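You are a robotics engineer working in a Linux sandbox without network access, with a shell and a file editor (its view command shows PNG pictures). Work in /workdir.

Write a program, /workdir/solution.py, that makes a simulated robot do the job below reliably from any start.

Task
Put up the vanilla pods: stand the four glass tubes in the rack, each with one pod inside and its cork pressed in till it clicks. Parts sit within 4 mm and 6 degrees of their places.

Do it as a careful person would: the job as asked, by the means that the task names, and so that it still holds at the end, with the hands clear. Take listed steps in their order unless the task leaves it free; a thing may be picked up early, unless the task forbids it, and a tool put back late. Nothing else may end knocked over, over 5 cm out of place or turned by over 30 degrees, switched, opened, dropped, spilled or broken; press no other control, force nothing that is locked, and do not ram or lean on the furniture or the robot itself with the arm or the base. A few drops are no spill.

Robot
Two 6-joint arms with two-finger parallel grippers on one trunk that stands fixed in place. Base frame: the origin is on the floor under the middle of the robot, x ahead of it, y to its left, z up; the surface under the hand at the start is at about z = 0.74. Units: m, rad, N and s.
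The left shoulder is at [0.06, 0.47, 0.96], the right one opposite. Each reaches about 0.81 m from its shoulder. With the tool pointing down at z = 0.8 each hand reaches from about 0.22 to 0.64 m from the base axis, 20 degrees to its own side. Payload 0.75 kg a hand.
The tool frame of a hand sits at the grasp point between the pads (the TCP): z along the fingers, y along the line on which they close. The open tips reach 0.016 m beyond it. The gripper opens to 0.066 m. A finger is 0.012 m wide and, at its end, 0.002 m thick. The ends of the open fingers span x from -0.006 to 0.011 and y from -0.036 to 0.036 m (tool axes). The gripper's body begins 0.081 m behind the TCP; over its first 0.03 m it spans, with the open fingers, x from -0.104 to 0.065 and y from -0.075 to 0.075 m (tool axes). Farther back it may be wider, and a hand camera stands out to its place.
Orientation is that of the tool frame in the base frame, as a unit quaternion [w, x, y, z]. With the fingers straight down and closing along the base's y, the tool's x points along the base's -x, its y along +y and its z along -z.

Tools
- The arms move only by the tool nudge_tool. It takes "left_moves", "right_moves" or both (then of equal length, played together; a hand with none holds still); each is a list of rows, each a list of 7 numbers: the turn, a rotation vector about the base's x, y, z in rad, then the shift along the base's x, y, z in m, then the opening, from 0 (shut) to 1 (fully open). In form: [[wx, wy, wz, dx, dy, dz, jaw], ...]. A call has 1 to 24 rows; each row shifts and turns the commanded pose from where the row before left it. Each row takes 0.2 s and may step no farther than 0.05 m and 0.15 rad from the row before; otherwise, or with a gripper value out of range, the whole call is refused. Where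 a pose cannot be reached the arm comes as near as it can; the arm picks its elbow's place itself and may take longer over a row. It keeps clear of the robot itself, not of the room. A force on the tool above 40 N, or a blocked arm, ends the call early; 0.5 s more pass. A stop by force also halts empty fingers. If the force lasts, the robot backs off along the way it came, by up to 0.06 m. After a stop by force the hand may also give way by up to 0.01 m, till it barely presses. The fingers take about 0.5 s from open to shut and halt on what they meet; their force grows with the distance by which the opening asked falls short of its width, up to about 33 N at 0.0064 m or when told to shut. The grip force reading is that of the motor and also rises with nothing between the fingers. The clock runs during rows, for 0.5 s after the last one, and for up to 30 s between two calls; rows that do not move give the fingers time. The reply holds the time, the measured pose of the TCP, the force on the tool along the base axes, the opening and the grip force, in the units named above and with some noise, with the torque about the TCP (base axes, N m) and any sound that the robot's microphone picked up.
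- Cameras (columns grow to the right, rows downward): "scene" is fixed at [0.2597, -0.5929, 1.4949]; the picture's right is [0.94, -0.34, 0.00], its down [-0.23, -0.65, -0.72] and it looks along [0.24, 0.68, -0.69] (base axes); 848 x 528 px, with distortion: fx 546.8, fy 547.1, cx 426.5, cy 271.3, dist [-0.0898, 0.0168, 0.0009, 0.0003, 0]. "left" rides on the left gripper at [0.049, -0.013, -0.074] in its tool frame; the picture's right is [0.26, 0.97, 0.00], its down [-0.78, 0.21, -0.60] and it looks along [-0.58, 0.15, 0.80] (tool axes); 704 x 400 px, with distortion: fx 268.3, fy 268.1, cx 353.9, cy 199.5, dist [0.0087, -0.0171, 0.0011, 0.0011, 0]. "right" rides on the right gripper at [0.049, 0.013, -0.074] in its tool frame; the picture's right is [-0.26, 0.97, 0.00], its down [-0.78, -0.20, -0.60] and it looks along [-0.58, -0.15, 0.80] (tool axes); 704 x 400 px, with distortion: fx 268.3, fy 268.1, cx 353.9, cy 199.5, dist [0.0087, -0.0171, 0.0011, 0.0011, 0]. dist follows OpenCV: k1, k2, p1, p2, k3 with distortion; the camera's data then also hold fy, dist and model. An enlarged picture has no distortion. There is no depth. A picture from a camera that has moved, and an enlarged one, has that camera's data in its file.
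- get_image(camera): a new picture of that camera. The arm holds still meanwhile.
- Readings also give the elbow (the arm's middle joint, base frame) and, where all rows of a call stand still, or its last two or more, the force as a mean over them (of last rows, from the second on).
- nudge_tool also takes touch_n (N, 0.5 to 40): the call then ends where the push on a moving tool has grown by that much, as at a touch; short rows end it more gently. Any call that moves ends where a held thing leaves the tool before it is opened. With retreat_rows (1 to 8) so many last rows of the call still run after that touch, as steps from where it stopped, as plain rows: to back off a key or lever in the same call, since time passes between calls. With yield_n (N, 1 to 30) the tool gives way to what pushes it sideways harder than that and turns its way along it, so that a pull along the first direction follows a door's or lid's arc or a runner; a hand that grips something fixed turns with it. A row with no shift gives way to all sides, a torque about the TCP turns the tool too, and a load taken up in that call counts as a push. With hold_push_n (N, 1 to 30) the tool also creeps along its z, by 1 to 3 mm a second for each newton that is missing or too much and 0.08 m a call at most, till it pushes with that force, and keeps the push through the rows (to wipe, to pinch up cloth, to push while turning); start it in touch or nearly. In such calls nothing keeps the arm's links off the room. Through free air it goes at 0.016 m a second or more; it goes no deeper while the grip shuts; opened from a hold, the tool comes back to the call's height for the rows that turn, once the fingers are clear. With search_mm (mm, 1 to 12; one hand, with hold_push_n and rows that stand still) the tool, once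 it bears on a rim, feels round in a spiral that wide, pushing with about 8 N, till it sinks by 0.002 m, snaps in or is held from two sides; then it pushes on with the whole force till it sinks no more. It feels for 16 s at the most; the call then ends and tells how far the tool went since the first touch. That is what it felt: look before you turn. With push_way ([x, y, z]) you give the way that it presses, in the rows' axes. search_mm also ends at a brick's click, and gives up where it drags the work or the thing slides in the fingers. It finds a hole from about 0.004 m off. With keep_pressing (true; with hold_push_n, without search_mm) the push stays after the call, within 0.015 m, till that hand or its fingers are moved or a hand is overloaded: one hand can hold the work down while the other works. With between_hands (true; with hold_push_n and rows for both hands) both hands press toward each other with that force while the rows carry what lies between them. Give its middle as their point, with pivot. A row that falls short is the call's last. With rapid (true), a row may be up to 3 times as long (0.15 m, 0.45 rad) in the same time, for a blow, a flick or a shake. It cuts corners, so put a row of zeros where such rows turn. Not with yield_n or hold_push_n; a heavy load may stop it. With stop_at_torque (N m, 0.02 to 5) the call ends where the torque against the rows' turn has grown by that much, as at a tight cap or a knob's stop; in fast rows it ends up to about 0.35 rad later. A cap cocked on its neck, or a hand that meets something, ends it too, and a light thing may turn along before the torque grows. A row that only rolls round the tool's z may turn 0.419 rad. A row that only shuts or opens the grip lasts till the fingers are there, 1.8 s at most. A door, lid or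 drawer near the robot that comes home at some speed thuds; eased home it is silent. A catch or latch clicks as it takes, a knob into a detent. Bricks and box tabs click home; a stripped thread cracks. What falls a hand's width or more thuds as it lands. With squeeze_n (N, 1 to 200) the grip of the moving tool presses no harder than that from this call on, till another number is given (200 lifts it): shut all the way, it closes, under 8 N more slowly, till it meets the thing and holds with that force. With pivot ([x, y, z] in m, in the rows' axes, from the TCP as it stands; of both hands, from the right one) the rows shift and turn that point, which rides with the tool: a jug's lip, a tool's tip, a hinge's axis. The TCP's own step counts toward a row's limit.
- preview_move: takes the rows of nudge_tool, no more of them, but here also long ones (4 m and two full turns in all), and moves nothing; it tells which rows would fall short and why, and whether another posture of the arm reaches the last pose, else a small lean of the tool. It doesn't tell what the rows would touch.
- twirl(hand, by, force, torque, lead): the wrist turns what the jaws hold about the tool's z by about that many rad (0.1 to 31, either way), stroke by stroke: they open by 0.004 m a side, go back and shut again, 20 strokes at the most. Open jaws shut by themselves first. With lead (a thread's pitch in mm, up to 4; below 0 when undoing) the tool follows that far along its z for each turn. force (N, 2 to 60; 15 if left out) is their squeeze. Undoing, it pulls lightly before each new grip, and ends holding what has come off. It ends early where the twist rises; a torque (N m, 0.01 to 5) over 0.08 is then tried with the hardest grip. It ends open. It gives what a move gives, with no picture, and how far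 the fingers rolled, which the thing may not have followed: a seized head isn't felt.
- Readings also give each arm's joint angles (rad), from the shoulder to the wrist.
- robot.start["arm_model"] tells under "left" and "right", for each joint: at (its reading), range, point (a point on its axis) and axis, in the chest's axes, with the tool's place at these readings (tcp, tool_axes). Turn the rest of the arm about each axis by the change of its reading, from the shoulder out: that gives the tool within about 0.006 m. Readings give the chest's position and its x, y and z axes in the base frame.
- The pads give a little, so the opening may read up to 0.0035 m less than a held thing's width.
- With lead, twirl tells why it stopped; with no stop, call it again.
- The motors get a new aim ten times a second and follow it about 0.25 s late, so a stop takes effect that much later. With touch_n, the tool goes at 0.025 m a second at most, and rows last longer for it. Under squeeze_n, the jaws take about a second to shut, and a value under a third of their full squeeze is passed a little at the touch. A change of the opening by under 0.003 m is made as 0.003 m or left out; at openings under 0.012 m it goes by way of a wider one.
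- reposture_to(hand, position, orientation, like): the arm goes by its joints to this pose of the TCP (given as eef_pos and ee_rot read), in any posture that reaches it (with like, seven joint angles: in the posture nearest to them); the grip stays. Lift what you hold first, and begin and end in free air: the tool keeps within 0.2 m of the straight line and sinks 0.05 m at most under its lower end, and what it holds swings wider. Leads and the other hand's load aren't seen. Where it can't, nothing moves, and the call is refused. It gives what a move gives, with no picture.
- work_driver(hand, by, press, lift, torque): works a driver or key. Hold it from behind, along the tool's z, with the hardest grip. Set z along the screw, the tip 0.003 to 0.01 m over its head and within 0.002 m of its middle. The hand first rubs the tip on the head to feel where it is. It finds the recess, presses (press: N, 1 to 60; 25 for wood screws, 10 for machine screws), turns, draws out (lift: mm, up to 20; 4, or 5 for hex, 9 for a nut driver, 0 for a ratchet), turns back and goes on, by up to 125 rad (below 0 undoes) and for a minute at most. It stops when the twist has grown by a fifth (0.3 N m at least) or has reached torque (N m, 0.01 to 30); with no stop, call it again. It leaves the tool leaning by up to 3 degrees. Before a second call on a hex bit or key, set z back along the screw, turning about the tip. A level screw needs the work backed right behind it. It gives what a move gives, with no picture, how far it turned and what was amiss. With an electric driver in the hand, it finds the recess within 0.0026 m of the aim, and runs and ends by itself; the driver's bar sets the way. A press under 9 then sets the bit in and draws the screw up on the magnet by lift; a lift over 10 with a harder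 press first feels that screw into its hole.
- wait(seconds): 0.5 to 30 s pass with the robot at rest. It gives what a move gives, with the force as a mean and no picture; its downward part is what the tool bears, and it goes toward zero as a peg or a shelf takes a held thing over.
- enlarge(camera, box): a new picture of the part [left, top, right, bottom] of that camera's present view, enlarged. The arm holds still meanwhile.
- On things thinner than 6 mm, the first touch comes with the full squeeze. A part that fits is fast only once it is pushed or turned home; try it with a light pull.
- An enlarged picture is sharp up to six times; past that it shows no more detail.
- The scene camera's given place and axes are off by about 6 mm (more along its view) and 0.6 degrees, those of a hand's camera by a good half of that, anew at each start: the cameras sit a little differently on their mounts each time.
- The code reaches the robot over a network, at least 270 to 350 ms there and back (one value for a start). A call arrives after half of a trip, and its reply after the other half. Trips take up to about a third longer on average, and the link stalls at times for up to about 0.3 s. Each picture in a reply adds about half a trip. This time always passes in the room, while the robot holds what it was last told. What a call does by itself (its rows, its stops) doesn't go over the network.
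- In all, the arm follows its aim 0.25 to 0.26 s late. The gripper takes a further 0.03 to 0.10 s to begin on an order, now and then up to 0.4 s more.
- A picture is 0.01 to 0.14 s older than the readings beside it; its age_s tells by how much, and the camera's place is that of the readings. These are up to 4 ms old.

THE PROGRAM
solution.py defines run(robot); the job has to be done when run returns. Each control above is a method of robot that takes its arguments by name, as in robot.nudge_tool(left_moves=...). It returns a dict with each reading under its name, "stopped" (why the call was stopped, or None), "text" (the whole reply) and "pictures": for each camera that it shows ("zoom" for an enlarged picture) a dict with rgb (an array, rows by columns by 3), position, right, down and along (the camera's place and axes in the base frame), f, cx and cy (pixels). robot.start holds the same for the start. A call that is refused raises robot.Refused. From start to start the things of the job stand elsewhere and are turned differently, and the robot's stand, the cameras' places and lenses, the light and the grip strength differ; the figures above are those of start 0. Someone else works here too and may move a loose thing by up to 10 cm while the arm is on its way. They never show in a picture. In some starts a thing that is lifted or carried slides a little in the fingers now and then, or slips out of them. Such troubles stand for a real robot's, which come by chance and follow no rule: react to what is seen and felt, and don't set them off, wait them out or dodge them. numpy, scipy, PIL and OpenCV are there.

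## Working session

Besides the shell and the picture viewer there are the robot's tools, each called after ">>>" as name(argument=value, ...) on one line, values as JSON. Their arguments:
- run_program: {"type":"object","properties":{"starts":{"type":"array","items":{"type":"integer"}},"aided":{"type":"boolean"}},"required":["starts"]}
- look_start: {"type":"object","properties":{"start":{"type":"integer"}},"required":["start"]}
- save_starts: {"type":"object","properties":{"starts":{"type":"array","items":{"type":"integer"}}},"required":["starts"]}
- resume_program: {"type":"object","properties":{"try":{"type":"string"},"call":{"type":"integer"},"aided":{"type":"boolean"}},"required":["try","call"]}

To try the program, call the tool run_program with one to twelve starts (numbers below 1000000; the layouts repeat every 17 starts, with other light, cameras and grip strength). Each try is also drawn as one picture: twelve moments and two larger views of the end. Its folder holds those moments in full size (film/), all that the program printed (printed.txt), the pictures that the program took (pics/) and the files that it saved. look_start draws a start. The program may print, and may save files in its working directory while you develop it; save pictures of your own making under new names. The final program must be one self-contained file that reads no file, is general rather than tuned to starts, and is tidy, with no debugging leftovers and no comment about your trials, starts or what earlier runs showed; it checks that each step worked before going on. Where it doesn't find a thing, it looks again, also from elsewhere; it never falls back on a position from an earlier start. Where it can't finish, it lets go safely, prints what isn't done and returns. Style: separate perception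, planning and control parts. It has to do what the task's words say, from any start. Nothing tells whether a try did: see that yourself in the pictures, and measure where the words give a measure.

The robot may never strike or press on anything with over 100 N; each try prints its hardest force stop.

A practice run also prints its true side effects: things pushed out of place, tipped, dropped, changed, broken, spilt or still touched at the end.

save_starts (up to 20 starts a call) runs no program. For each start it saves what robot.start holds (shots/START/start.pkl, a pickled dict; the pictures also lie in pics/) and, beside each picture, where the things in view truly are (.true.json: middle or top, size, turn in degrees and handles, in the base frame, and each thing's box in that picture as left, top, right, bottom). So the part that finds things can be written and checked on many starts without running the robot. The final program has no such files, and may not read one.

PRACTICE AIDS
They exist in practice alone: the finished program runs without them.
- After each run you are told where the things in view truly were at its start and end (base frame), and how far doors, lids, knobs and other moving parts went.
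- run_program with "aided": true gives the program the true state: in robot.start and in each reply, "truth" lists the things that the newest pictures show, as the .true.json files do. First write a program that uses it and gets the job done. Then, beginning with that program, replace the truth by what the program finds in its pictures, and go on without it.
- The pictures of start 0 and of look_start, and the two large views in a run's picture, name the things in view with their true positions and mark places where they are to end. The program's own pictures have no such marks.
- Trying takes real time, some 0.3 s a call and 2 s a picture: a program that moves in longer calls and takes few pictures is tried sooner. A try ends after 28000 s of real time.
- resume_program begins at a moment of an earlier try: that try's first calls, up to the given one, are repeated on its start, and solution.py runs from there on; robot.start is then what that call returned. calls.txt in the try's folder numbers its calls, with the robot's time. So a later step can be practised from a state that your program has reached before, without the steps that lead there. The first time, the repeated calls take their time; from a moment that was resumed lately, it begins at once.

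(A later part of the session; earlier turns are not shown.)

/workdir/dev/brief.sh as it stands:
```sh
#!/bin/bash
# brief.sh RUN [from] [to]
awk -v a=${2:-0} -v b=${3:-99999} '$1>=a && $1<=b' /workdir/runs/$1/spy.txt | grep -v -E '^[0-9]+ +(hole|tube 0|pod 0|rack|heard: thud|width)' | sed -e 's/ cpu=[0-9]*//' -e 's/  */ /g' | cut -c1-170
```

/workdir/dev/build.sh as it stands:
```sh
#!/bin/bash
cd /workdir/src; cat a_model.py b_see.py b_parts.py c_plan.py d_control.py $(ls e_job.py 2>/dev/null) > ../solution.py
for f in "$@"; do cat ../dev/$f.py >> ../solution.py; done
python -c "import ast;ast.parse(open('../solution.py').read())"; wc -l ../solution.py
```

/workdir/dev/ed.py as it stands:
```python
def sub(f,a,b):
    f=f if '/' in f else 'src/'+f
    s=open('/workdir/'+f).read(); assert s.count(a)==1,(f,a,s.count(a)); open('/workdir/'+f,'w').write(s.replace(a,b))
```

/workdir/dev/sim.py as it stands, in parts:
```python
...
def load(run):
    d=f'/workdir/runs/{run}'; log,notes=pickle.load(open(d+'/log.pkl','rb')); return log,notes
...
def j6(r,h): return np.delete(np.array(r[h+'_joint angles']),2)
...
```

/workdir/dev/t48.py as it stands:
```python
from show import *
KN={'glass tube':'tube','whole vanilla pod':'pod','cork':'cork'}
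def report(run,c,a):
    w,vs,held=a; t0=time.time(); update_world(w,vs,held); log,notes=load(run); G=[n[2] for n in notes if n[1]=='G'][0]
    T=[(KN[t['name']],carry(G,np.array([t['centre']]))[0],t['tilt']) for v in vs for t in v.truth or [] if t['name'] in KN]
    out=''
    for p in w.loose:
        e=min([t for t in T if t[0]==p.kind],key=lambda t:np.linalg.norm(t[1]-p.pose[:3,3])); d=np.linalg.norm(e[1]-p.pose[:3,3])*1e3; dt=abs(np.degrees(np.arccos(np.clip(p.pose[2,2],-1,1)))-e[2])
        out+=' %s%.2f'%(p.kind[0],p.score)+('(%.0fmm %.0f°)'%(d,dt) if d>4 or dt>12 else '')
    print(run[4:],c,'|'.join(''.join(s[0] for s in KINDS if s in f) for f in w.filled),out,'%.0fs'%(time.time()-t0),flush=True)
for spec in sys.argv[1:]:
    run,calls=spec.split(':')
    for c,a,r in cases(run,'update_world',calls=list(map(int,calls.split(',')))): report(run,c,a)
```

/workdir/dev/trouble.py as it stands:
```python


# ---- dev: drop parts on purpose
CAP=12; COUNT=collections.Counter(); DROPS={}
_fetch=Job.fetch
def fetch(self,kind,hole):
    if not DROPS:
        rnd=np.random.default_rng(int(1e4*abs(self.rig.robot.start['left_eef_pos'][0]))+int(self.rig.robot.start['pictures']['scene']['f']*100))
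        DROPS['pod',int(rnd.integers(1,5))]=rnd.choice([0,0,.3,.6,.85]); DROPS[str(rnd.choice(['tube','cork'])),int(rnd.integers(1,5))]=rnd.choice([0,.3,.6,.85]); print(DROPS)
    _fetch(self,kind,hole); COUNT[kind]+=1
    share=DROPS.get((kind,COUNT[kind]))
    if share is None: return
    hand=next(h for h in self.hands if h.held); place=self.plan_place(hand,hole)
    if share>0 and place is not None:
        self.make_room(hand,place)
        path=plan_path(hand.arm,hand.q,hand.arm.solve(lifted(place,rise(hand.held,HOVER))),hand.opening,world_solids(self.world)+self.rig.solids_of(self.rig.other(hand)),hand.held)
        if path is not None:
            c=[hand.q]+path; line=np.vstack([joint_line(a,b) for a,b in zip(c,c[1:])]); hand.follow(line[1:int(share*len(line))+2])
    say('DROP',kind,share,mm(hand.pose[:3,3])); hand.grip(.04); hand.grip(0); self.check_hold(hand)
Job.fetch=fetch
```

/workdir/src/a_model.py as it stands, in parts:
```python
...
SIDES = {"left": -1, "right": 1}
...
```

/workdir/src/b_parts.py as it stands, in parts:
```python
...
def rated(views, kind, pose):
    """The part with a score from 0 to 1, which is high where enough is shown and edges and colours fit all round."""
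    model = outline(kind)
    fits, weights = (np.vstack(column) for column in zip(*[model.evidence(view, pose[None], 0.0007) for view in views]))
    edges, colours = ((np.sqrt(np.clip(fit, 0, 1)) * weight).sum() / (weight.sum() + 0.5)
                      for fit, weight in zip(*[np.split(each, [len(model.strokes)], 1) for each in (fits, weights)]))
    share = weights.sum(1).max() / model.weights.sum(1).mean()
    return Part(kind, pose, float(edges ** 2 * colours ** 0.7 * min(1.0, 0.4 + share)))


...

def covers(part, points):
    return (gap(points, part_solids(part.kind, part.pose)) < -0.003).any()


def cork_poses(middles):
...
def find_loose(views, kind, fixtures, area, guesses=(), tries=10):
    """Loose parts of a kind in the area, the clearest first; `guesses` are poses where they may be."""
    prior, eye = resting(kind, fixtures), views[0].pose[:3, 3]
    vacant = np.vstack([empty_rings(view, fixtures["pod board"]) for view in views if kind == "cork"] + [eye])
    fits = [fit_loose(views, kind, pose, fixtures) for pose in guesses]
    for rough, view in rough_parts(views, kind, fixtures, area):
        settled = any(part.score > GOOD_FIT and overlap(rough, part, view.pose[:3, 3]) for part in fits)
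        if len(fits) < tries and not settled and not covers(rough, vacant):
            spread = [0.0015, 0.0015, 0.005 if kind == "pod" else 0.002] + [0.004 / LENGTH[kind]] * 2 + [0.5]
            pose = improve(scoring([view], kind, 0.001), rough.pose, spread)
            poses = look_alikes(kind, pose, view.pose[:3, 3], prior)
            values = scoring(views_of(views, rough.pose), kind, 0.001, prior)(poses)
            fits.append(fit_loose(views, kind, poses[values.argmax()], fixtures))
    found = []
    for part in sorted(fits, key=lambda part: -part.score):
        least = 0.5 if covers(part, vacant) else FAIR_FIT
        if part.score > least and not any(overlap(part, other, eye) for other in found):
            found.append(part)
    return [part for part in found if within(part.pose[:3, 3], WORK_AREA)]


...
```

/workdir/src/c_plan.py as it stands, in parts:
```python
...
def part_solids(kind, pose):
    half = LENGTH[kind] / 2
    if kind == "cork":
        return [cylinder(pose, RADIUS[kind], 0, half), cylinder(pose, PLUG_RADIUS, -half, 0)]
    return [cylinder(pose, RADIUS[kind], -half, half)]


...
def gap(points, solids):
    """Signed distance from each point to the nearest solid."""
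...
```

```bash
cd /workdir/dev; cat > /tmp/e1.py <<'E'
from ed import sub
sub('b_parts.py','''for view in views if kind == "cork"] + [eye])''','''for view in views])''')
sub('b_parts.py','''def covers(part, points):
    return (gap(points, part_solids(part.kind, part.pose)) < -0.003).any()
''','''def covers(part, points):
    """Whether a part is a cork with some of the points well inside it."""
    return part.kind == "cork" and (gap(points, part_solids(part.kind, part.pose)) < -0.003).any()
''')
E
PYTHONPATH=. python /tmp/e1.py; python show.py 020_start40 58 84 | cut -c1-150; echo; ./brief.sh 020_start43 0 125 | grep -v -E '^[0-9]+ +(tube|pod|cork)' | cut -c1-150; grep -c . ../runs/020_start43/spy.txt
```

```text
58 enlarge right
59 153 r 14 [ 437.8 -459.7  998.2] lag [ -3 -28  -1   9   9 -13] F [11  2  0] w0.0 
60 157 r 14 [ 196.2 -616.5 1050.5] lag [10  2 -1 -4 -4  9] F [-1 -1  3] w0.0 
   > survey []
61 enlarge scene
62 enlarge scene
63 enlarge scene
64 enlarge scene
65 enlarge scene
66 enlarge scene
67 enlarge scene
68 enlarge scene
   > draw_rack []
69 203 r 19 [ 567.7 -362.1 1013.5] lag [  0  -2 -24  -6  -3   1] F [-12  -4  -3] w66.0 
70 208 r 19 [496.8  25.2 844.6] lag [ -2 -15  -8   6  -5  -6] F [-14 -17   0] w66.0 
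71 enlarge scene
72 enlarge right
73 211 r 6 [505.3  28.1 809.9] lag [  1 -25  -8  -6  -2   1] F [-12 -14  -1] w66.0 
74 213 r 4 [507.6  28.  811.7] lag [  1 -31  -5   2   1  -1] F [-4 -5 -2] w66.0 
75 215 r 4 [507.2  28.9 820. ] lag [  1 -23  -8  -2  -2  -1] F [5 6 0] w66.0 
   settle 2 [-2.3 -0.6 -9.6] [-0.3  0.1  0.5] [-0.6  0.7 -0.2]
76 217 r 7 [514.   33.4 792.1] lag [  0 -30   6   3  -9  -2] F [12 13 -1] w66.0 
   settle 0 [ 0.2  0.9 -0.3] [ 0.2  0.9 -0.3] [-0.2 -0.1 -0. ]
77 219 r 4 [514.5  33.4 792.4] lag [  0 -30   6   6  -7  -3] F [11 13  0] w59.8 
78 221 r 6 [507.9  28.6 792.7] lag [  9 -48  35 -13 -10  33] F [-21 -26   4] w60.0 stops so far: 1, the hardest at 40 N stopped in row 4 (right hand):
79 reposture_to 
80 223 r 1 [508.   28.5 792.5] lag [  1 -26  -3  -1  -5   1] F [11 14  0] w59.8 stops so far: 1, the hardest at 40 N
81 225 r 2 [507.6  28.1 793.4] lag [  1 -24  -3  -3 -10   1] F [ -9 -12   0] w66.0 stops so far: 1, the hardest at 40 N
82 227 r 8 [492.   22.  845.8] lag [ -3 -34  -3   2  -3   0] F [11 15 -2] w66.0 stops so far: 1, the hardest at 40 N
   > survey []
83 232 r 19 [ 536.4 -435.2 1040. ] lag [ -6 -34  14   3 -10  -8] F [15  2  2] w0.0 stops so far: 1, the hardest at 40 N

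0 calibrate t=0
60 calibrate True [-2.7 -1.4]
60 survey t=150
70 world rack [ 0.604 0.11 -1.501] [-0.1 -0.4] |||
70 draw_rack t=160
80 SETBACK in draw_rack the fingers met something on their way
80 survey t=213
89 world rack [ 0.604 0.11 -1.501] [-0.0 -0.5] |||
89 draw_rack t=218
116 survey t=306
118 moved rack [-0.003 0.002 0.035]
125 world rack [ 0.381 0.048 -0.116] [-0.6 0.8] |||
125 fetch tube 3 t=312
125 chose left [565.8 427.5 767.0] lean 0 angle 90
322
```

```bash
cd /workdir/dev; python show.py 020_start43 70 81 | cut -c1-130; cat > t69.py <<'E'
from show import *
import glob
for d in sorted(glob.glob('/workdir/runs/0[12][890]_*')):
    run=os.path.basename(d)
    try: log,notes=load(run)
    except Exception: continue
    J=[n for n in notes if n[1]=='job']; out=''
    for n,m in zip(J,J[1:]):
        if n[2]=='draw_rack' and m[0]>n[0]+3:
            R=[(r,'left' if 'left_moves' in kw else 'right') for name,kw,r in log[n[0]+1:m[0]+1] if name=='nudge_tool']
            out+=' | q3 %.2f F %.0f n%d'%(min(j6(r,h)[2] for r,h in R),max(np.linalg.norm(r[h+'_ft_force']) for r,h in R),len(R))
    F=[(np.linalg.norm(r[h+'_ft_force']),j6(r,h)[2]) for name,kw,r in log if name=='nudge_tool' and not isinstance(r,str) for h in SIDES]
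    print(run,out,' max F %.0f at q3 %.2f'%max(F))
E
python t69.py
```

```text
70 enlarge scene
   > draw_rack []
71 198 l 13 [ 510.4  326.  1024.8] lag [  1   0 -23   5   3  -8] F [-12   3  -4] w65.9 
72 201 l 12 [597.9 180.9 847.2] lag [ -2 -17  -7   3  -2  -2] F [-18   8  -1] w65.9 
73 enlarge scene
74 enlarge left
75 204 l 6 [599.3 176.7 818.5] lag [  0 -15  -8   5  -3  -1] F [-17   7   0] w65.9 
76 206 l 4 [599.1 175.1 817.9] lag [ -1 -17 -10   4   1   0] F [-5  2 -1] w65.9 
   settle 1 [-0.   1.9 -1.6] [-0.2  0.3 -2.2] [-0.3  0.2 -0.1]
77 208 l 7 [607.1 172.  815.4] lag [ 11  11  12  -7 -20  -7] F [-8  6 17] w65.9 
78 209 l 1 [607.7 171.6 816.7] lag [ -1 -14  -8   3   1  -2] F [19 -8  5] w65.9 
79 211 l 2 [607.3 171.8 816.1] lag [ -1 -14 -10   3   1  -2] F [17 -6  4] w65.9 
80 213 l 6 [596.1 181.5 838.5] lag [ -1 -23 -23   2  11  -1] F [ 1 -1 -4] w65.9 
   > survey []
010_start0   max F 30 at q3 0.83
010_start1004   max F 32 at q3 0.59
010_start11   max F 26 at q3 0.58
010_start12   max F 32 at q3 0.58
010_start14   max F 28 at q3 0.58
010_start2   max F 33 at q3 0.59
010_start4   max F 28 at q3 0.93
010_start7   max F 33 at q3 0.58
010_start8   max F 29 at q3 0.59
010_start9   max F 34 at q3 0.57
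018_start11  | q3 1.02 F 20 n29  max F 34 at q3 0.51
018_start14  | q3 1.33 F 17 n21 | q3 1.46 F 23 n20  max F 24 at q3 0.59
018_start5  | q3 1.01 F 25 n22  max F 32 at q3 0.98
019_start19  | q3 0.95 F 20 n21  max F 26 at q3 1.11
019_start20  | q3 0.80 F 20 n22 | q3 1.11 F 14 n9 | q3 0.91 F 22 n20  max F 26 at q3 1.09
019_start24  | q3 0.98 F 30 n27 | q3 1.05 F 25 n23  max F 30 at q3 1.00
019_start27  | q3 1.10 F 21 n21  max F 28 at q3 0.82
019_start29  | q3 0.93 F 19 n22  max F 25 at q3 0.63
019_start31  | q3 1.42 F 11 n2 | q3 1.29 F 19 n26 | q3 1.41 F 23 n22  max F 28 at q3 0.78
019_start33  | q3 1.04 F 20 n30  max F 26 at q3 0.74
019_start34  | q3 1.11 F 23 n21  max F 28 at q3 0.84
020_start35  | q3 0.76 F 24 n21  max F 27 at q3 1.05
020_start38  | q3 0.83 F 30 n24  max F 30 at q3 0.95
020_start40  | q3 0.74 F 33 n11 | q3 0.84 F 25 n27  max F 33 at q3 0.83
020_start42  | q3 1.10 F 24 n26  max F 26 at q3 0.85
020_start43  | q3 0.72 F 21 n8 | q3 0.73 F 19 n25  max F 35 at q3 0.67
020_start47  | q3 0.89 F 19 n2 | q3 0.78 F 28 n21  max F 28 at q3 0.84
020_start49  | q3 0.66 F 27 n24  max F 27 at q3 1.10
020_start51  | q3 1.11 F 24 n23  max F 28 at q3 0.75
```

```bash
cd /workdir/dev; cat > t70.py <<'E'
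import sys
from sim import load
for run in sys.argv[1:]:
    log,notes=load(run); c=[n[0] for n in notes if n[1]=='see' and n[2]=='update_world']; print(run+':'+','.join(map(str,c[:1]+c[2::2][:3])),end=' ')
E
(python t58.py refit_loose 019_start19 019_start24 020_start38 020_start49 019_start31; python t58.py refit_held 019_start19 019_start24 020_start38 020_start49 ; python t48.py $(python t70.py 020_start49)) > /tmp/r1.txt 2>&1 &
python t48.py $(python t70.py 019_start19 019_start24 019_start29 019_start34 020_start38) ; wait; cat /tmp/r1.txt
```

```text
start19 69 |||  t0.57 t0.53 t0.53 t0.51 p0.77 p0.74 p0.74 p0.72 c0.64 c0.63 c0.62 c0.47 22s
start19 249 t|t|t|t  p0.75 p0.71 p0.66 p0.65 c0.54 c0.54 c0.52 c0.47 21s
start19 503 tp|tp|tpc|tpc  c0.54 c0.46 20s
start19 617 tpc|tpc|tpc|tpc  2s
start24 69 |||  t0.59 t0.54 t0.54 t0.50 p0.85 p0.83 p0.83 p0.78 c0.67 c0.65 c0.64 c0.62 26s
start24 142 |||  t0.60 t0.53 t0.52 t0.49 p0.83 p0.82 p0.79 p0.61(13mm 0°) c0.68 c0.65 c0.64 c0.63 18s
start24 352 t|t|t|t  p0.78 p0.75 p0.62 p0.54(13mm 1°) c0.67 c0.65 c0.64 c0.61 18s
start24 559 tp|tp|tp|tp  c0.65 c0.65 c0.63 c0.61 17s
start29 69 |||  t0.47 t0.43 t0.43 t0.38 p0.69 p0.69 p0.67 p0.65 c0.57 c0.50 c0.49 c0.49 19s
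start29 226 t|t|t|  t0.40 p0.70 p0.66 p0.65 p0.55 c0.58 c0.50 c0.47 c0.46 22s
start29 303 t|t|t|t  p0.64 p0.61 p0.61 p0.58 c0.59 c0.52 c0.51 c0.47 27s
start29 453 tp|tp|tp|t  p0.61 c0.59 c0.52 c0.48 c0.48 27s
start34 68 |||  t0.45 t0.43 t0.42 t0.40 p0.80 p0.77 p0.74 p0.69 c0.67 c0.52 c0.52 c0.47 23s
start34 254 t|t|t|t  p0.80 p0.76 p0.74 p0.55 c0.51 c0.50 c0.45 c0.42 22s
start34 403 t|tp|tp|tp  p0.63 c0.59 c0.52 c0.46 c0.43 18s
start34 454 t|tp|tp|tp  p0.57 c0.51 c0.50 c0.48 c0.45 20s
start38 70 |||  t0.57 t0.51 t0.50 t0.49 p0.84 p0.82 p0.80 p0.80 c0.65 c0.61 c0.58 c0.46 19s
start38 259 t|t|t|t  p0.79 p0.77 p0.72 p0.69 c0.63 c0.60 c0.59 c0.45 21s
start38 463 tp|tp|tp|tp  c0.65 c0.61 c0.59 c0.43 17s
start38 583 tp|tp|tpc|tpc  c0.54 c0.44 17s
start19  t0.52 t0.54 t0.55 t0.55 p0.77 p0.71 p0.66 p0.61 p0.73 p0.78 c0.61 c0.51 c0.60 c0.51 c0.59 c0.44 4s
start24  t0.59 t0.56 t0.54 t0.57 t0.40 p0.80 p0.85 p0.82 p0.85 p0.84 c0.66 c0.62 c0.58 c0.62 c0.68 c0.63 5s
start38  t0.50 t0.53 t0.53 t0.54 p0.86 p0.83 p0.79 p0.79 p0.75 c0.56 c0.63 c0.53 c0.53 c0.62 c0.39 c0.69 c0.57 1s
start49  t0.55 t0.55 t0.58 t0.59 t0.60 p0.64(306: 6mm 0°) p0.77 p0.76 p0.77 p0.69 p0.78 c0.64 c0.59 c0.66 c0.61 c0.62 4s
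start31  t0.51 t0.54 t0.59 t0.58 p0.81 p0.74 p0.75 p0.71 c0.61 c0.65 c0.64 c0.42 4s
start19  t0.44 t0.48 t0.40 t0.46 p0.46 p0.43 p0.62 p0.68 p0.62 c0.31 c0.47 c0.56 c0.57 1s
start24  t0.47 t0.51 t0.47 t0.46 t0.50 p0.63 p0.44 p0.63 p0.58 c0.37 c0.40 c0.48 c0.49 1s
start38  t0.46 t0.40 t0.37 t0.37 p0.51 p0.52 p0.49 p0.53 c0.36 c0.42 c0.45 c0.44 2s
start49  t0.34 t0.38 t0.42 t0.48 p0.72 p0.69 p0.51 p0.48 c0.40 c0.51 c0.52 c0.50 c0.48 2s
start49 68 |||  t0.60 t0.57 t0.55 t0.54 p0.74 p0.69 p0.68 p0.67 c0.65 c0.63 c0.61 c0.58 25s
start49 248 |t|t|t  t0.61 p0.72 p0.71 p0.69 p0.67 c0.63 c0.59 c0.58 c0.53 27s
start49 414 t|t|tp|tp  p0.73(11mm 1°) p0.67 c0.63 c0.58 c0.58 c0.55 21s
start49 670 tpc|tpc|tpc|tpc  2s
```

```bash
cd /workdir/dev; python - <<'E'
s=open('trouble.py').read()
a=s.index("        DROPS['pod'"); b=s.index("    _fetch(self,kind,hole)")
s=s[:a]+"""        for kind_,counts,shares in (('pod',(2,5),[.45,.6,.7,.85]),('tube',(int(rnd.integers(1,5)),),[0,.3,.6,.85]),('cork',(int(rnd.integers(1,3)),int(rnd.integers(4,6))),[0,0,.3,.6,.85])):
            for n in counts: DROPS[kind_,n]=float(rnd.choice(shares))
        print(DROPS)
"""+s[b:]
s=s.replace('CAP=12','CAP=14'); open('trouble.py','w').write(s)
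E
./build.sh spy trouble rec
```

```text
2475 ../solution.py
```

>>> run_program(starts=[35,40,42,43,47,51,52], aided=true)

```text
start 35: the program ran to its end; ended at 2994 s after 1074 calls; force stops 0; side effects: none; picture: runs/021_start35/film.png
truly, at the start (base frame, m): tube rack middle [0.557, 0.077, 0.769], turned -141.0 degrees; glass tube middle [0.578, 0.442, 0.767], turned 86.0 degrees; glass tube middle [0.574, 0.386, 0.767], turned 86.0 degrees; glass tube middle [0.569, 0.323, 0.767], turned 86.0 degrees; glass tube middle [0.564, 0.263, 0.767], turned 86.0 degrees; whole vanilla pod middle [0.603, -0.121, 0.764], turned 90.0 degrees; whole vanilla pod middle [0.603, -0.173, 0.764], turned 90.0 degrees; whole vanilla pod middle [0.603, -0.225, 0.764], turned 90.0 degrees; whole vanilla pod middle [0.603, -0.277, 0.764], turned 90.0 degrees; cork middle [0.501, -0.047, 0.753], turned -90.0 degrees; cork middle [0.477, -0.254, 0.762], turned -15.0 degrees; cork middle [0.581, -0.321, 0.753], turned 97.0 degrees; cork middle [0.452, -0.32, 0.753], turned -175.0 degrees; pod board middle [0.568, -0.2, 0.753], turned -90.0 degrees
truly, at the end (base frame, m): tube rack middle [0.387, 0.043, 0.769], turned 168.0 degrees; glass tube middle [0.463, 0.026, 0.84], turned 11.0 degrees; glass tube middle [0.413, 0.037, 0.84], turned -22.0 degrees; glass tube middle [0.31, 0.06, 0.84], turned -107.0 degrees; glass tube middle [0.362, 0.048, 0.84], turned -11.0 degrees; whole vanilla pod middle [0.359, 0.045, 0.83], turned -137.0 degrees; whole vanilla pod middle [0.409, 0.04, 0.83], turned 170.0 degrees; whole vanilla pod middle [0.459, 0.027, 0.83], turned 169.0 degrees; whole vanilla pod middle [0.338, -0.158, 0.743], turned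 89.0 degrees; cork middle [0.501, -0.047, 0.753], turned -90.0 degrees; cork middle [0.413, 0.037, 0.924], turned -90.0 degrees; cork middle [0.463, 0.026, 0.924], turned 61.0 degrees; cork middle [0.362, 0.048, 0.924], turned 98.0 degrees
{('pod', 2): 0.6, ('pod', 5): 0.85, ('tube', 3): 0.3, ('cork', 1): 0.0, ('cork', 4): 0.0}
Setback: the part slipped out of the fingers.
Setback: the tube is not where it was seen.
Setback: the part slipped out of the fingers.
Setback: the pod is not where it was seen.
Setback: the pod is not where it was seen.
Setback: the part slipped out of the fingers.
Setback: the pod is not within reach.
Setback: the pod is not within reach.
Setback: the pod is not within reach.
Setback: the part slipped out of the fingers.
Setback: the part slipped out of the fingers.
Not done: pod at hole 1.
Not done: cork at hole 1.
Not done: click at hole 1.

start 40: the program ran to its end; ended at 2872 s after 1011 calls; force stops 1, the hardest at 40 N; side effects: none; picture: runs/021_start40/film.png
truly, at the start (base frame, m): tube rack middle [0.563, 0.07, 0.769], turned 32.0 degrees; glass tube middle [0.591, 0.448, 0.767], turned 82.0 degrees; glass tube middle [0.583, 0.392, 0.767], turned 82.0 degrees; glass tube middle [0.573, 0.329, 0.767], turned 82.0 degrees; glass tube middle [0.565, 0.27, 0.767], turned 82.0 degrees; whole vanilla pod middle [0.603, -0.121, 0.764], turned 90.0 degrees; whole vanilla pod middle [0.603, -0.173, 0.764], turned 90.0 degrees; whole vanilla pod middle [0.603, -0.225, 0.764], turned 90.0 degrees; whole vanilla pod middle [0.603, -0.277, 0.764], turned 90.0 degrees; cork middle [0.433, -0.145, 0.753], turned -5.0 degrees; cork middle [0.478, -0.174, 0.763], turned -90.0 degrees; cork middle [0.674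, -0.32, 0.753], turned -54.0 degrees; cork middle [0.377, -0.297, 0.753], turned 62.0 degrees; tube board middle [0.578, 0.361, 0.751], turned -98.0 degrees; pod board middle [0.568, -0.2, 0.753], turned -90.0 degrees
truly, at the end (base frame, m): tube rack middle [0.389, 0.036, 0.769], turned -7.0 degrees; glass tube middle [0.467, 0.027, 0.84], turned 20.0 degrees; glass tube middle [0.363, 0.038, 0.84], turned -17.0 degrees; glass tube middle [0.415, 0.033, 0.84], turned -3.0 degrees; glass tube middle [0.223, 0.724, 0.752], turned 98.0 degrees; whole vanilla pod middle [0.36, 0.039, 0.83], turned 175.0 degrees; whole vanilla pod middle [0.411, 0.034, 0.83], turned 138.0 degrees; whole vanilla pod middle [0.463, 0.029, 0.83], turned 165.0 degrees; whole vanilla pod middle [0.357, -0.035, 0.747], turned 113.0 degrees; cork middle [0.363, 0.038, 0.924], turned 121.0 degrees; cork middle [0.467, 0.027, 0.924], turned -15.0 degrees; cork middle [0.415, 0.033, 0.924], turned -91.0 degrees; cork middle [0.377, -0.297, 0.753], turned 62.0 degrees; tube board middle [0.578, 0.361, 0.751], turned -98.0 degrees
Setback: the right arm stopped: stopped in row 4 (right hand): the force on the tool passed its limit at 40 N (the readings are from after the stop); the commanded pose is now the measured one.
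{('pod', 2): 0.85, ('pod', 5): 0.45, ('tube', 3): 0.6, ('cork', 2): 0.3, ('cork', 5): 0.0}
Setback: the part slipped out of the fingers.
Setback: no loose tube is in sight.
Setback: no loose tube is in sight.
Setback: no loose tube is in sight.
Setback: no loose tube is in sight.
Setback: no loose tube is in sight.
Setback: no loose tube is in sight.
Setback: the part slipped out of the fingers.
Setback: the part slipped out of the fingers.
Not done: tube at hole 1.
Not done: pod at hole 1.
Not done: cork at hole 1.
Not done: click at hole 1.

start 42: the program ran to its end; ended at 2682 s after 999 calls; force stops 0; side effects: none; picture: runs/021_start42/film.png
truly, at the start (base frame, m): tube rack middle [0.579, 0.098, 0.769], turned -31.0 degrees; glass tube middle [0.57, 0.44, 0.767], turned 84.0 degrees; glass tube middle [0.564, 0.384, 0.767], turned 84.0 degrees; glass tube middle [0.557, 0.32, 0.767], turned 84.0 degrees; glass tube middle [0.55, 0.261, 0.767], turned 84.0 degrees; whole vanilla pod middle [0.604, -0.102, 0.764], turned 91.0 degrees; whole vanilla pod middle [0.605, -0.154, 0.764], turned 91.0 degrees; whole vanilla pod middle [0.606, -0.206, 0.764], turned 91.0 degrees; whole vanilla pod middle [0.607, -0.258, 0.764], turned 91.0 degrees; cork middle [0.411, -0.092, 0.754], turned 110.0 degrees; cork middle [0.607, -0.345, 0.753], turned -132.0 degrees; cork middle [0.481, -0.18, 0.762], turned 114.0 degrees; cork middle [0.506, -0.258, 0.762], turned 135.0 degrees; pod board middle [0.571, -0.182, 0.753], turned -89.0 degrees; tube board middle [0.56, 0.352, 0.751], turned -96.0 degrees
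truly, at the end (base frame, m): tube rack middle [0.4, 0.028, 0.769], turned -13.0 degrees; glass tube middle [0.476, 0.011, 0.84], turned 2.0 degrees; glass tube middle [0.425, 0.022, 0.84], turned -12.0 degrees; glass tube middle [0.375, 0.033, 0.84], turned -7.0 degrees; glass tube middle [0.323, 0.045, 0.84], turned 34.0 degrees; whole vanilla pod middle [0.371, 0.035, 0.83], turned 139.0 degrees; whole vanilla pod middle [0.421, 0.02, 0.83], turned 171.0 degrees; whole vanilla pod middle [0.344, -0.037, 0.743], turned 91.0 degrees; whole vanilla pod middle [0.475, 0.015, 0.83], turned 141.0 degrees; cork middle [0.476, 0.011, 0.924], turned -145.0 degrees; cork middle [0.375, 0.033, 0.924], turned -93.0 degrees; cork middle [0.481, -0.18, 0.762], turned 114.0 degrees; cork middle [0.425, 0.022, 0.924], turned -157.0 degrees; tube board middle [0.56, 0.351, 0.751], turned -96.0 degrees
{('pod', 2): 0.6, ('pod', 5): 0.7, ('tube', 4): 0.3, ('cork', 1): 0.0, ('cork', 4): 0.85}
Setback: the part slipped out of the fingers.
Setback: the part slipped out of the fingers.
Setback: the part slipped out of the fingers.
Setback: the pod is not within reach.
Setback: no pod is within reach.
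Setback: the pod is not where it was seen.
Setback: the pod is not where it was seen.
Setback: the pod is not where it was seen.
Setback: the part slipped out of the fingers.
Setback: the cork is not where it was seen.
Setback: the part slipped out of the fingers.
Not done: pod at hole 1.
Not done: cork at hole 1.
Not done: click at hole 1.

start 43: the program ran to its end; ended at 3381 s after 1174 calls; force stops 0; side effects: none; picture: runs/021_start43/film.png
truly, at the start (base frame, m): tube rack middle [0.606, 0.115, 0.769], turned 94.0 degrees; glass tube middle [0.572, 0.492, 0.767], turned 84.0 degrees; glass tube middle [0.566, 0.436, 0.767], turned 84.0 degrees; glass tube middle [0.559, 0.373, 0.767], turned 84.0 degrees; glass tube middle [0.553, 0.313, 0.767], turned 84.0 degrees; whole vanilla pod middle [0.603, -0.071, 0.764], turned 90.0 degrees; whole vanilla pod middle [0.603, -0.123, 0.764], turned 90.0 degrees; whole vanilla pod middle [0.603, -0.175, 0.764], turned 90.0 degrees; whole vanilla pod middle [0.603, -0.227, 0.764], turned 90.0 degrees; cork middle [0.478, -0.072, 0.763], turned -90.0 degrees; cork middle [0.478, -0.124, 0.763], turned -90.0 degrees; cork middle [0.478, -0.176, 0.763], turned -90.0 degrees; cork middle [0.463, -0.249, 0.762], turned -4.0 degrees; pod board middle [0.568, -0.15, 0.753], turned -90.0 degrees
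truly, at the end (base frame, m): tube rack middle [0.39, 0.052, 0.769], turned 172.0 degrees; glass tube middle [0.364, 0.055, 0.84], turned 3.0 degrees; glass tube middle [0.468, 0.041, 0.84], turned -4.0 degrees; glass tube middle [0.416, 0.048, 0.84], turned 3.0 degrees; glass tube middle [0.314, 0.063, 0.84], turned -146.0 degrees; whole vanilla pod middle [0.36, 0.057, 0.83], turned 151.0 degrees; whole vanilla pod middle [0.412, 0.047, 0.83], turned 164.0 degrees; whole vanilla pod middle [0.463, 0.041, 0.83], turned 173.0 degrees; cork middle [0.364, 0.055, 0.924], turned 11.0 degrees; cork middle [0.416, 0.048, 0.924], turned -30.0 degrees; cork middle [0.468, 0.041, 0.924], turned -129.0 degrees; cork middle [0.509, -0.421, 0.753], turned -90.0 degrees; tube board middle [0.563, 0.405, 0.751], turned -96.0 degrees
{('pod', 2): 0.6, ('pod', 5): 0.85, ('tube', 4): 0.85, ('cork', 1): 0.85, ('cork', 4): 0.0}
Setback: the part slipped out of the fingers.
Setback: the part slipped out of the fingers.
Setback: no pod is within reach.
Setback: no pod is within reach.
Setback: the pod is not where it was seen.
Setback: the pod is not where it was seen.
Setback: the pod is not where it was seen.
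Setback: the pod is not where it was seen.
Setback: the part slipped out of the fingers.
Setback: the cork is not where it was seen.
Setback: the cork is seen in a new place each time.
Setback: the part slipped out of the fingers.
Setback: the cork cannot be put in as it is held.
Not done: pod at hole 1.
Not done: cork at hole 1.
Not done: click at hole 1.

start 47: the program ran to its end; ended at 2648 s after 976 calls; force stops 0; side effects: none; picture: runs/021_start47/film.png
truly, at the start (base frame, m): tube rack middle [0.584, 0.072, 0.769], turned 5.0 degrees; glass tube middle [0.564, 0.442, 0.767], turned 94.0 degrees; glass tube middle [0.568, 0.385, 0.767], turned 94.0 degrees; glass tube middle [0.572, 0.322, 0.767], turned 94.0 degrees; glass tube middle [0.576, 0.262, 0.767], turned 94.0 degrees; whole vanilla pod middle [0.602, -0.128, 0.764], turned 90.0 degrees; whole vanilla pod middle [0.602, -0.18, 0.764], turned 90.0 degrees; whole vanilla pod middle [0.602, -0.232, 0.764], turned 90.0 degrees; whole vanilla pod middle [0.603, -0.284, 0.764], turned 90.0 degrees; cork middle [0.404, -0.261, 0.754], turned 67.0 degrees; cork middle [0.453, -0.149, 0.762], turned -169.0 degrees; cork middle [0.632, -0.316, 0.762], turned 91.0 degrees; cork middle [0.503, -0.31, 0.762], turned -176.0 degrees; pod board middle [0.567, -0.207, 0.753], turned -90.0 degrees; tube board middle [0.57, 0.354, 0.751], turned -86.0 degrees
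truly, at the end (base frame, m): tube rack middle [0.398, 0.034, 0.769], turned -7.0 degrees; glass tube middle [0.373, 0.037, 0.84], turned 37.0 degrees; glass tube middle [0.476, 0.024, 0.84], turned -10.0 degrees; glass tube middle [0.424, 0.031, 0.84], turned 0.0 degrees; glass tube middle [0.321, 0.043, 0.84], turned -15.0 degrees; whole vanilla pod middle [0.371, 0.041, 0.83], turned 143.0 degrees; whole vanilla pod middle [0.455, -0.036, 0.743], turned -92.0 degrees; whole vanilla pod middle [0.473, 0.027, 0.83], turned 156.0 degrees; whole vanilla pod middle [0.421, 0.029, 0.83], turned -162.0 degrees; cork middle [0.373, 0.037, 0.924], turned -31.0 degrees; cork middle [0.369, -0.086, 0.753], turned 13.0 degrees; cork middle [0.424, 0.031, 0.924], turned 92.0 degrees; cork middle [0.476, 0.024, 0.924], turned -73.0 degrees
{('pod', 2): 0.7, ('pod', 5): 0.45, ('tube', 3): 0.6, ('cork', 1): 0.0, ('cork', 4): 0.3}
Setback: the part slipped out of the fingers.
Setback: the part slipped out of the fingers.
Setback: no pod is within reach.
Setback: no pod is within reach.
Setback: the pod is not where it was seen.
Setback: the pod is not where it was seen.
Setback: the pod is not where it was seen.
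Setback: the pod is not where it was seen.
Setback: the part slipped out of the fingers.
Setback: the part slipped out of the fingers.
Not done: pod at hole 1.
Not done: cork at hole 1.
Not done: click at hole 1.

start 51: the program ran to its end; ended at 2851 s after 1015 calls; force stops 0; side effects: none; picture: runs/021_start51/film.png
truly, at the start (base frame, m): tube rack middle [0.553, 0.194, 0.769], turned 176.0 degrees; glass tube middle [0.566, 0.492, 0.767], turned 95.0 degrees; glass tube middle [0.571, 0.436, 0.767], turned 95.0 degrees; glass tube middle [0.577, 0.373, 0.767], turned 95.0 degrees; glass tube middle [0.582, 0.313, 0.767], turned 95.0 degrees; whole vanilla pod middle [0.61, -0.067, 0.764], turned 90.0 degrees; whole vanilla pod middle [0.61, -0.119, 0.764], turned 90.0 degrees; whole vanilla pod middle [0.611, -0.171, 0.764], turned 90.0 degrees; whole vanilla pod middle [0.611, -0.223, 0.764], turned 90.0 degrees; cork middle [0.461, -0.048, 0.762], turned 89.0 degrees; cork middle [0.562, -0.309, 0.753], turned 109.0 degrees; cork middle [0.486, -0.097, 0.762], turned 75.0 degrees; cork middle [0.486, -0.225, 0.763], turned -90.0 degrees; pod board middle [0.575, -0.146, 0.753], turned -90.0 degrees; tube board middle [0.574, 0.404, 0.751], turned -85.0 degrees
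truly, at the end (base frame, m): tube rack middle [0.396, 0.053, 0.769], turned 172.0 degrees; glass tube middle [0.473, 0.041, 0.84], turned 12.0 degrees; glass tube middle [0.166, 0.643, 0.752], turned 112.0 degrees; glass tube middle [0.421, 0.049, 0.84], turned 5.0 degrees; glass tube middle [0.37, 0.056, 0.84], turned -10.0 degrees; whole vanilla pod middle [0.367, 0.06, 0.83], turned 152.0 degrees; whole vanilla pod middle [0.417, 0.047, 0.83], turned 180.0 degrees; whole vanilla pod middle [0.514, 0.0, 0.752], turned 99.0 degrees; whole vanilla pod middle [0.468, 0.04, 0.83], turned 162.0 degrees; cork middle [0.473, -0.018, 0.752], turned -119.0 degrees; cork middle [0.37, 0.056, 0.924], turned 40.0 degrees; cork middle [0.473, 0.042, 0.924], turned -64.0 degrees; cork middle [0.421, 0.049, 0.924], turned -57.0 degrees; tube board middle [0.574, 0.404, 0.751], turned -85.0 degrees
{('pod', 2): 0.45, ('pod', 5): 0.7, ('tube', 2): 0.6, ('cork', 1): 0.85, ('cork', 4): 0.0}
Setback: the part slipped out of the fingers.
Setback: no loose tube is in sight.
Setback: no loose tube is in sight.
Setback: no loose tube is in sight.
Setback: no loose tube is in sight.
Setback: no loose tube is in sight.
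Setback: no loose tube is in sight.
Setback: the part slipped out of the fingers.
Setback: the part slipped out of the fingers.
Setback: the part slipped out of the fingers.
Not done: tube at hole 1.
Not done: pod at hole 1.
Not done: cork at hole 1.
Not done: click at hole 1.

start 52: the program ran to its end; ended at 3080 s after 1105 calls; force stops 0; side effects: none; picture: runs/021_start52/film.png
truly, at the start (base frame, m): tube rack middle [0.557, 0.078, 0.769], turned -141.0 degrees; glass tube middle [0.578, 0.442, 0.767], turned 86.0 degrees; glass tube middle [0.573, 0.386, 0.767], turned 86.0 degrees; glass tube middle [0.569, 0.323, 0.767], turned 86.0 degrees; glass tube middle [0.564, 0.263, 0.767], turned 86.0 degrees; whole vanilla pod middle [0.603, -0.121, 0.764], turned 90.0 degrees; whole vanilla pod middle [0.603, -0.173, 0.764], turned 90.0 degrees; whole vanilla pod middle [0.603, -0.225, 0.764], turned 90.0 degrees; whole vanilla pod middle [0.603, -0.277, 0.764], turned 90.0 degrees; cork middle [0.477, -0.254, 0.762], turned -15.0 degrees; cork middle [0.581, -0.321, 0.753], turned 97.0 degrees; cork middle [0.452, -0.32, 0.753], turned -174.0 degrees; pod board middle [0.568, -0.2, 0.753], turned -90.0 degrees; tube board middle [0.571, 0.355, 0.751], turned -94.0 degrees
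truly, at the end (base frame, m): tube rack middle [0.387, 0.044, 0.769], turned 168.0 degrees; glass tube middle [0.412, 0.039, 0.84], turned 132.0 degrees; glass tube middle [0.463, 0.028, 0.84], turned 7.0 degrees; glass tube middle [0.31, 0.061, 0.84], turned 73.0 degrees; glass tube middle [0.362, 0.049, 0.84], turned -7.0 degrees; whole vanilla pod middle [0.358, 0.048, 0.83], turned 164.0 degrees; whole vanilla pod middle [0.408, 0.041, 0.83], turned 171.0 degrees; whole vanilla pod middle [0.354, -0.003, 0.743], turned -99.0 degrees; whole vanilla pod middle [0.459, 0.026, 0.83], turned -179.0 degrees; cork middle [0.501, -0.046, 0.753], turned -90.0 degrees; cork middle [0.463, 0.028, 0.924], turned -61.0 degrees; cork middle [0.412, 0.039, 0.924], turned 60.0 degrees; cork middle [0.362, 0.049, 0.924], turned 92.0 degrees; tube board middle [0.561, 0.33, 0.751], turned -89.0 degrees
{('pod', 2): 0.45, ('pod', 5): 0.45, ('tube', 1): 0.0, ('cork', 1): 0.3, ('cork', 4): 0.6}
Setback: the part slipped out of the fingers.
Setback: the left arm stopped: stopped in row 9 (left hand): the held thing left the tool; the commanded pose is now the measured one.
Setback: the tube is not where it was seen.
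Setback: the left arm has no free path.
Setback: the tube cannot be put in as it is held.
Setback: the part slipped out of the fingers.
Setback: the part slipped out of the fingers.
Setback: no pod is within reach.
Setback: the right arm stopped: out of reach.
Setback: the right arm stopped: out of reach.
Setback: no pod is within reach.
Setback: the pod is not where it was seen.
Setback: the part slipped out of the fingers.
Setback: the part slipped out of the fingers.
Not done: pod at hole 1.
Not done: cork at hole 1.
Not done: click at hole 1.
```

```bash
cd /workdir; wc -l src/*.py; ls runs | tail -12; cat dev/build.sh; cat dev/brief.sh
```

```text
   284 src/a_model.py
   488 src/b_parts.py
   351 src/b_see.py
   550 src/c_plan.py
   215 src/d_control.py
   435 src/e_job.py
  2323 total
020_start42
020_start43
020_start47
020_start49
020_start51
021_start35
021_start40
021_start42
021_start43
021_start47
021_start51
021_start52
#!/bin/bash
cd /workdir/src; cat a_model.py b_see.py b_parts.py c_plan.py d_control.py $(ls e_job.py 2>/dev/null) > ../solution.py
for f in "$@"; do cat ../dev/$f.py >> ../solution.py; done
python -c "import ast;ast.parse(open('../solution.py').read())"; wc -l ../solution.py
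#!/bin/bash
# brief.sh RUN [from] [to]
awk -v a=${2:-0} -v b=${3:-99999} '$1>=a && $1<=b' /workdir/runs/$1/spy.txt | grep -v -E '^[0-9]+ +(hole|tube 0|pod 0|rack|heard: thud|width)' | sed -e 's/ cpu=[0-9]*//' -e 's/  */ /g' | cut -c1-170
```

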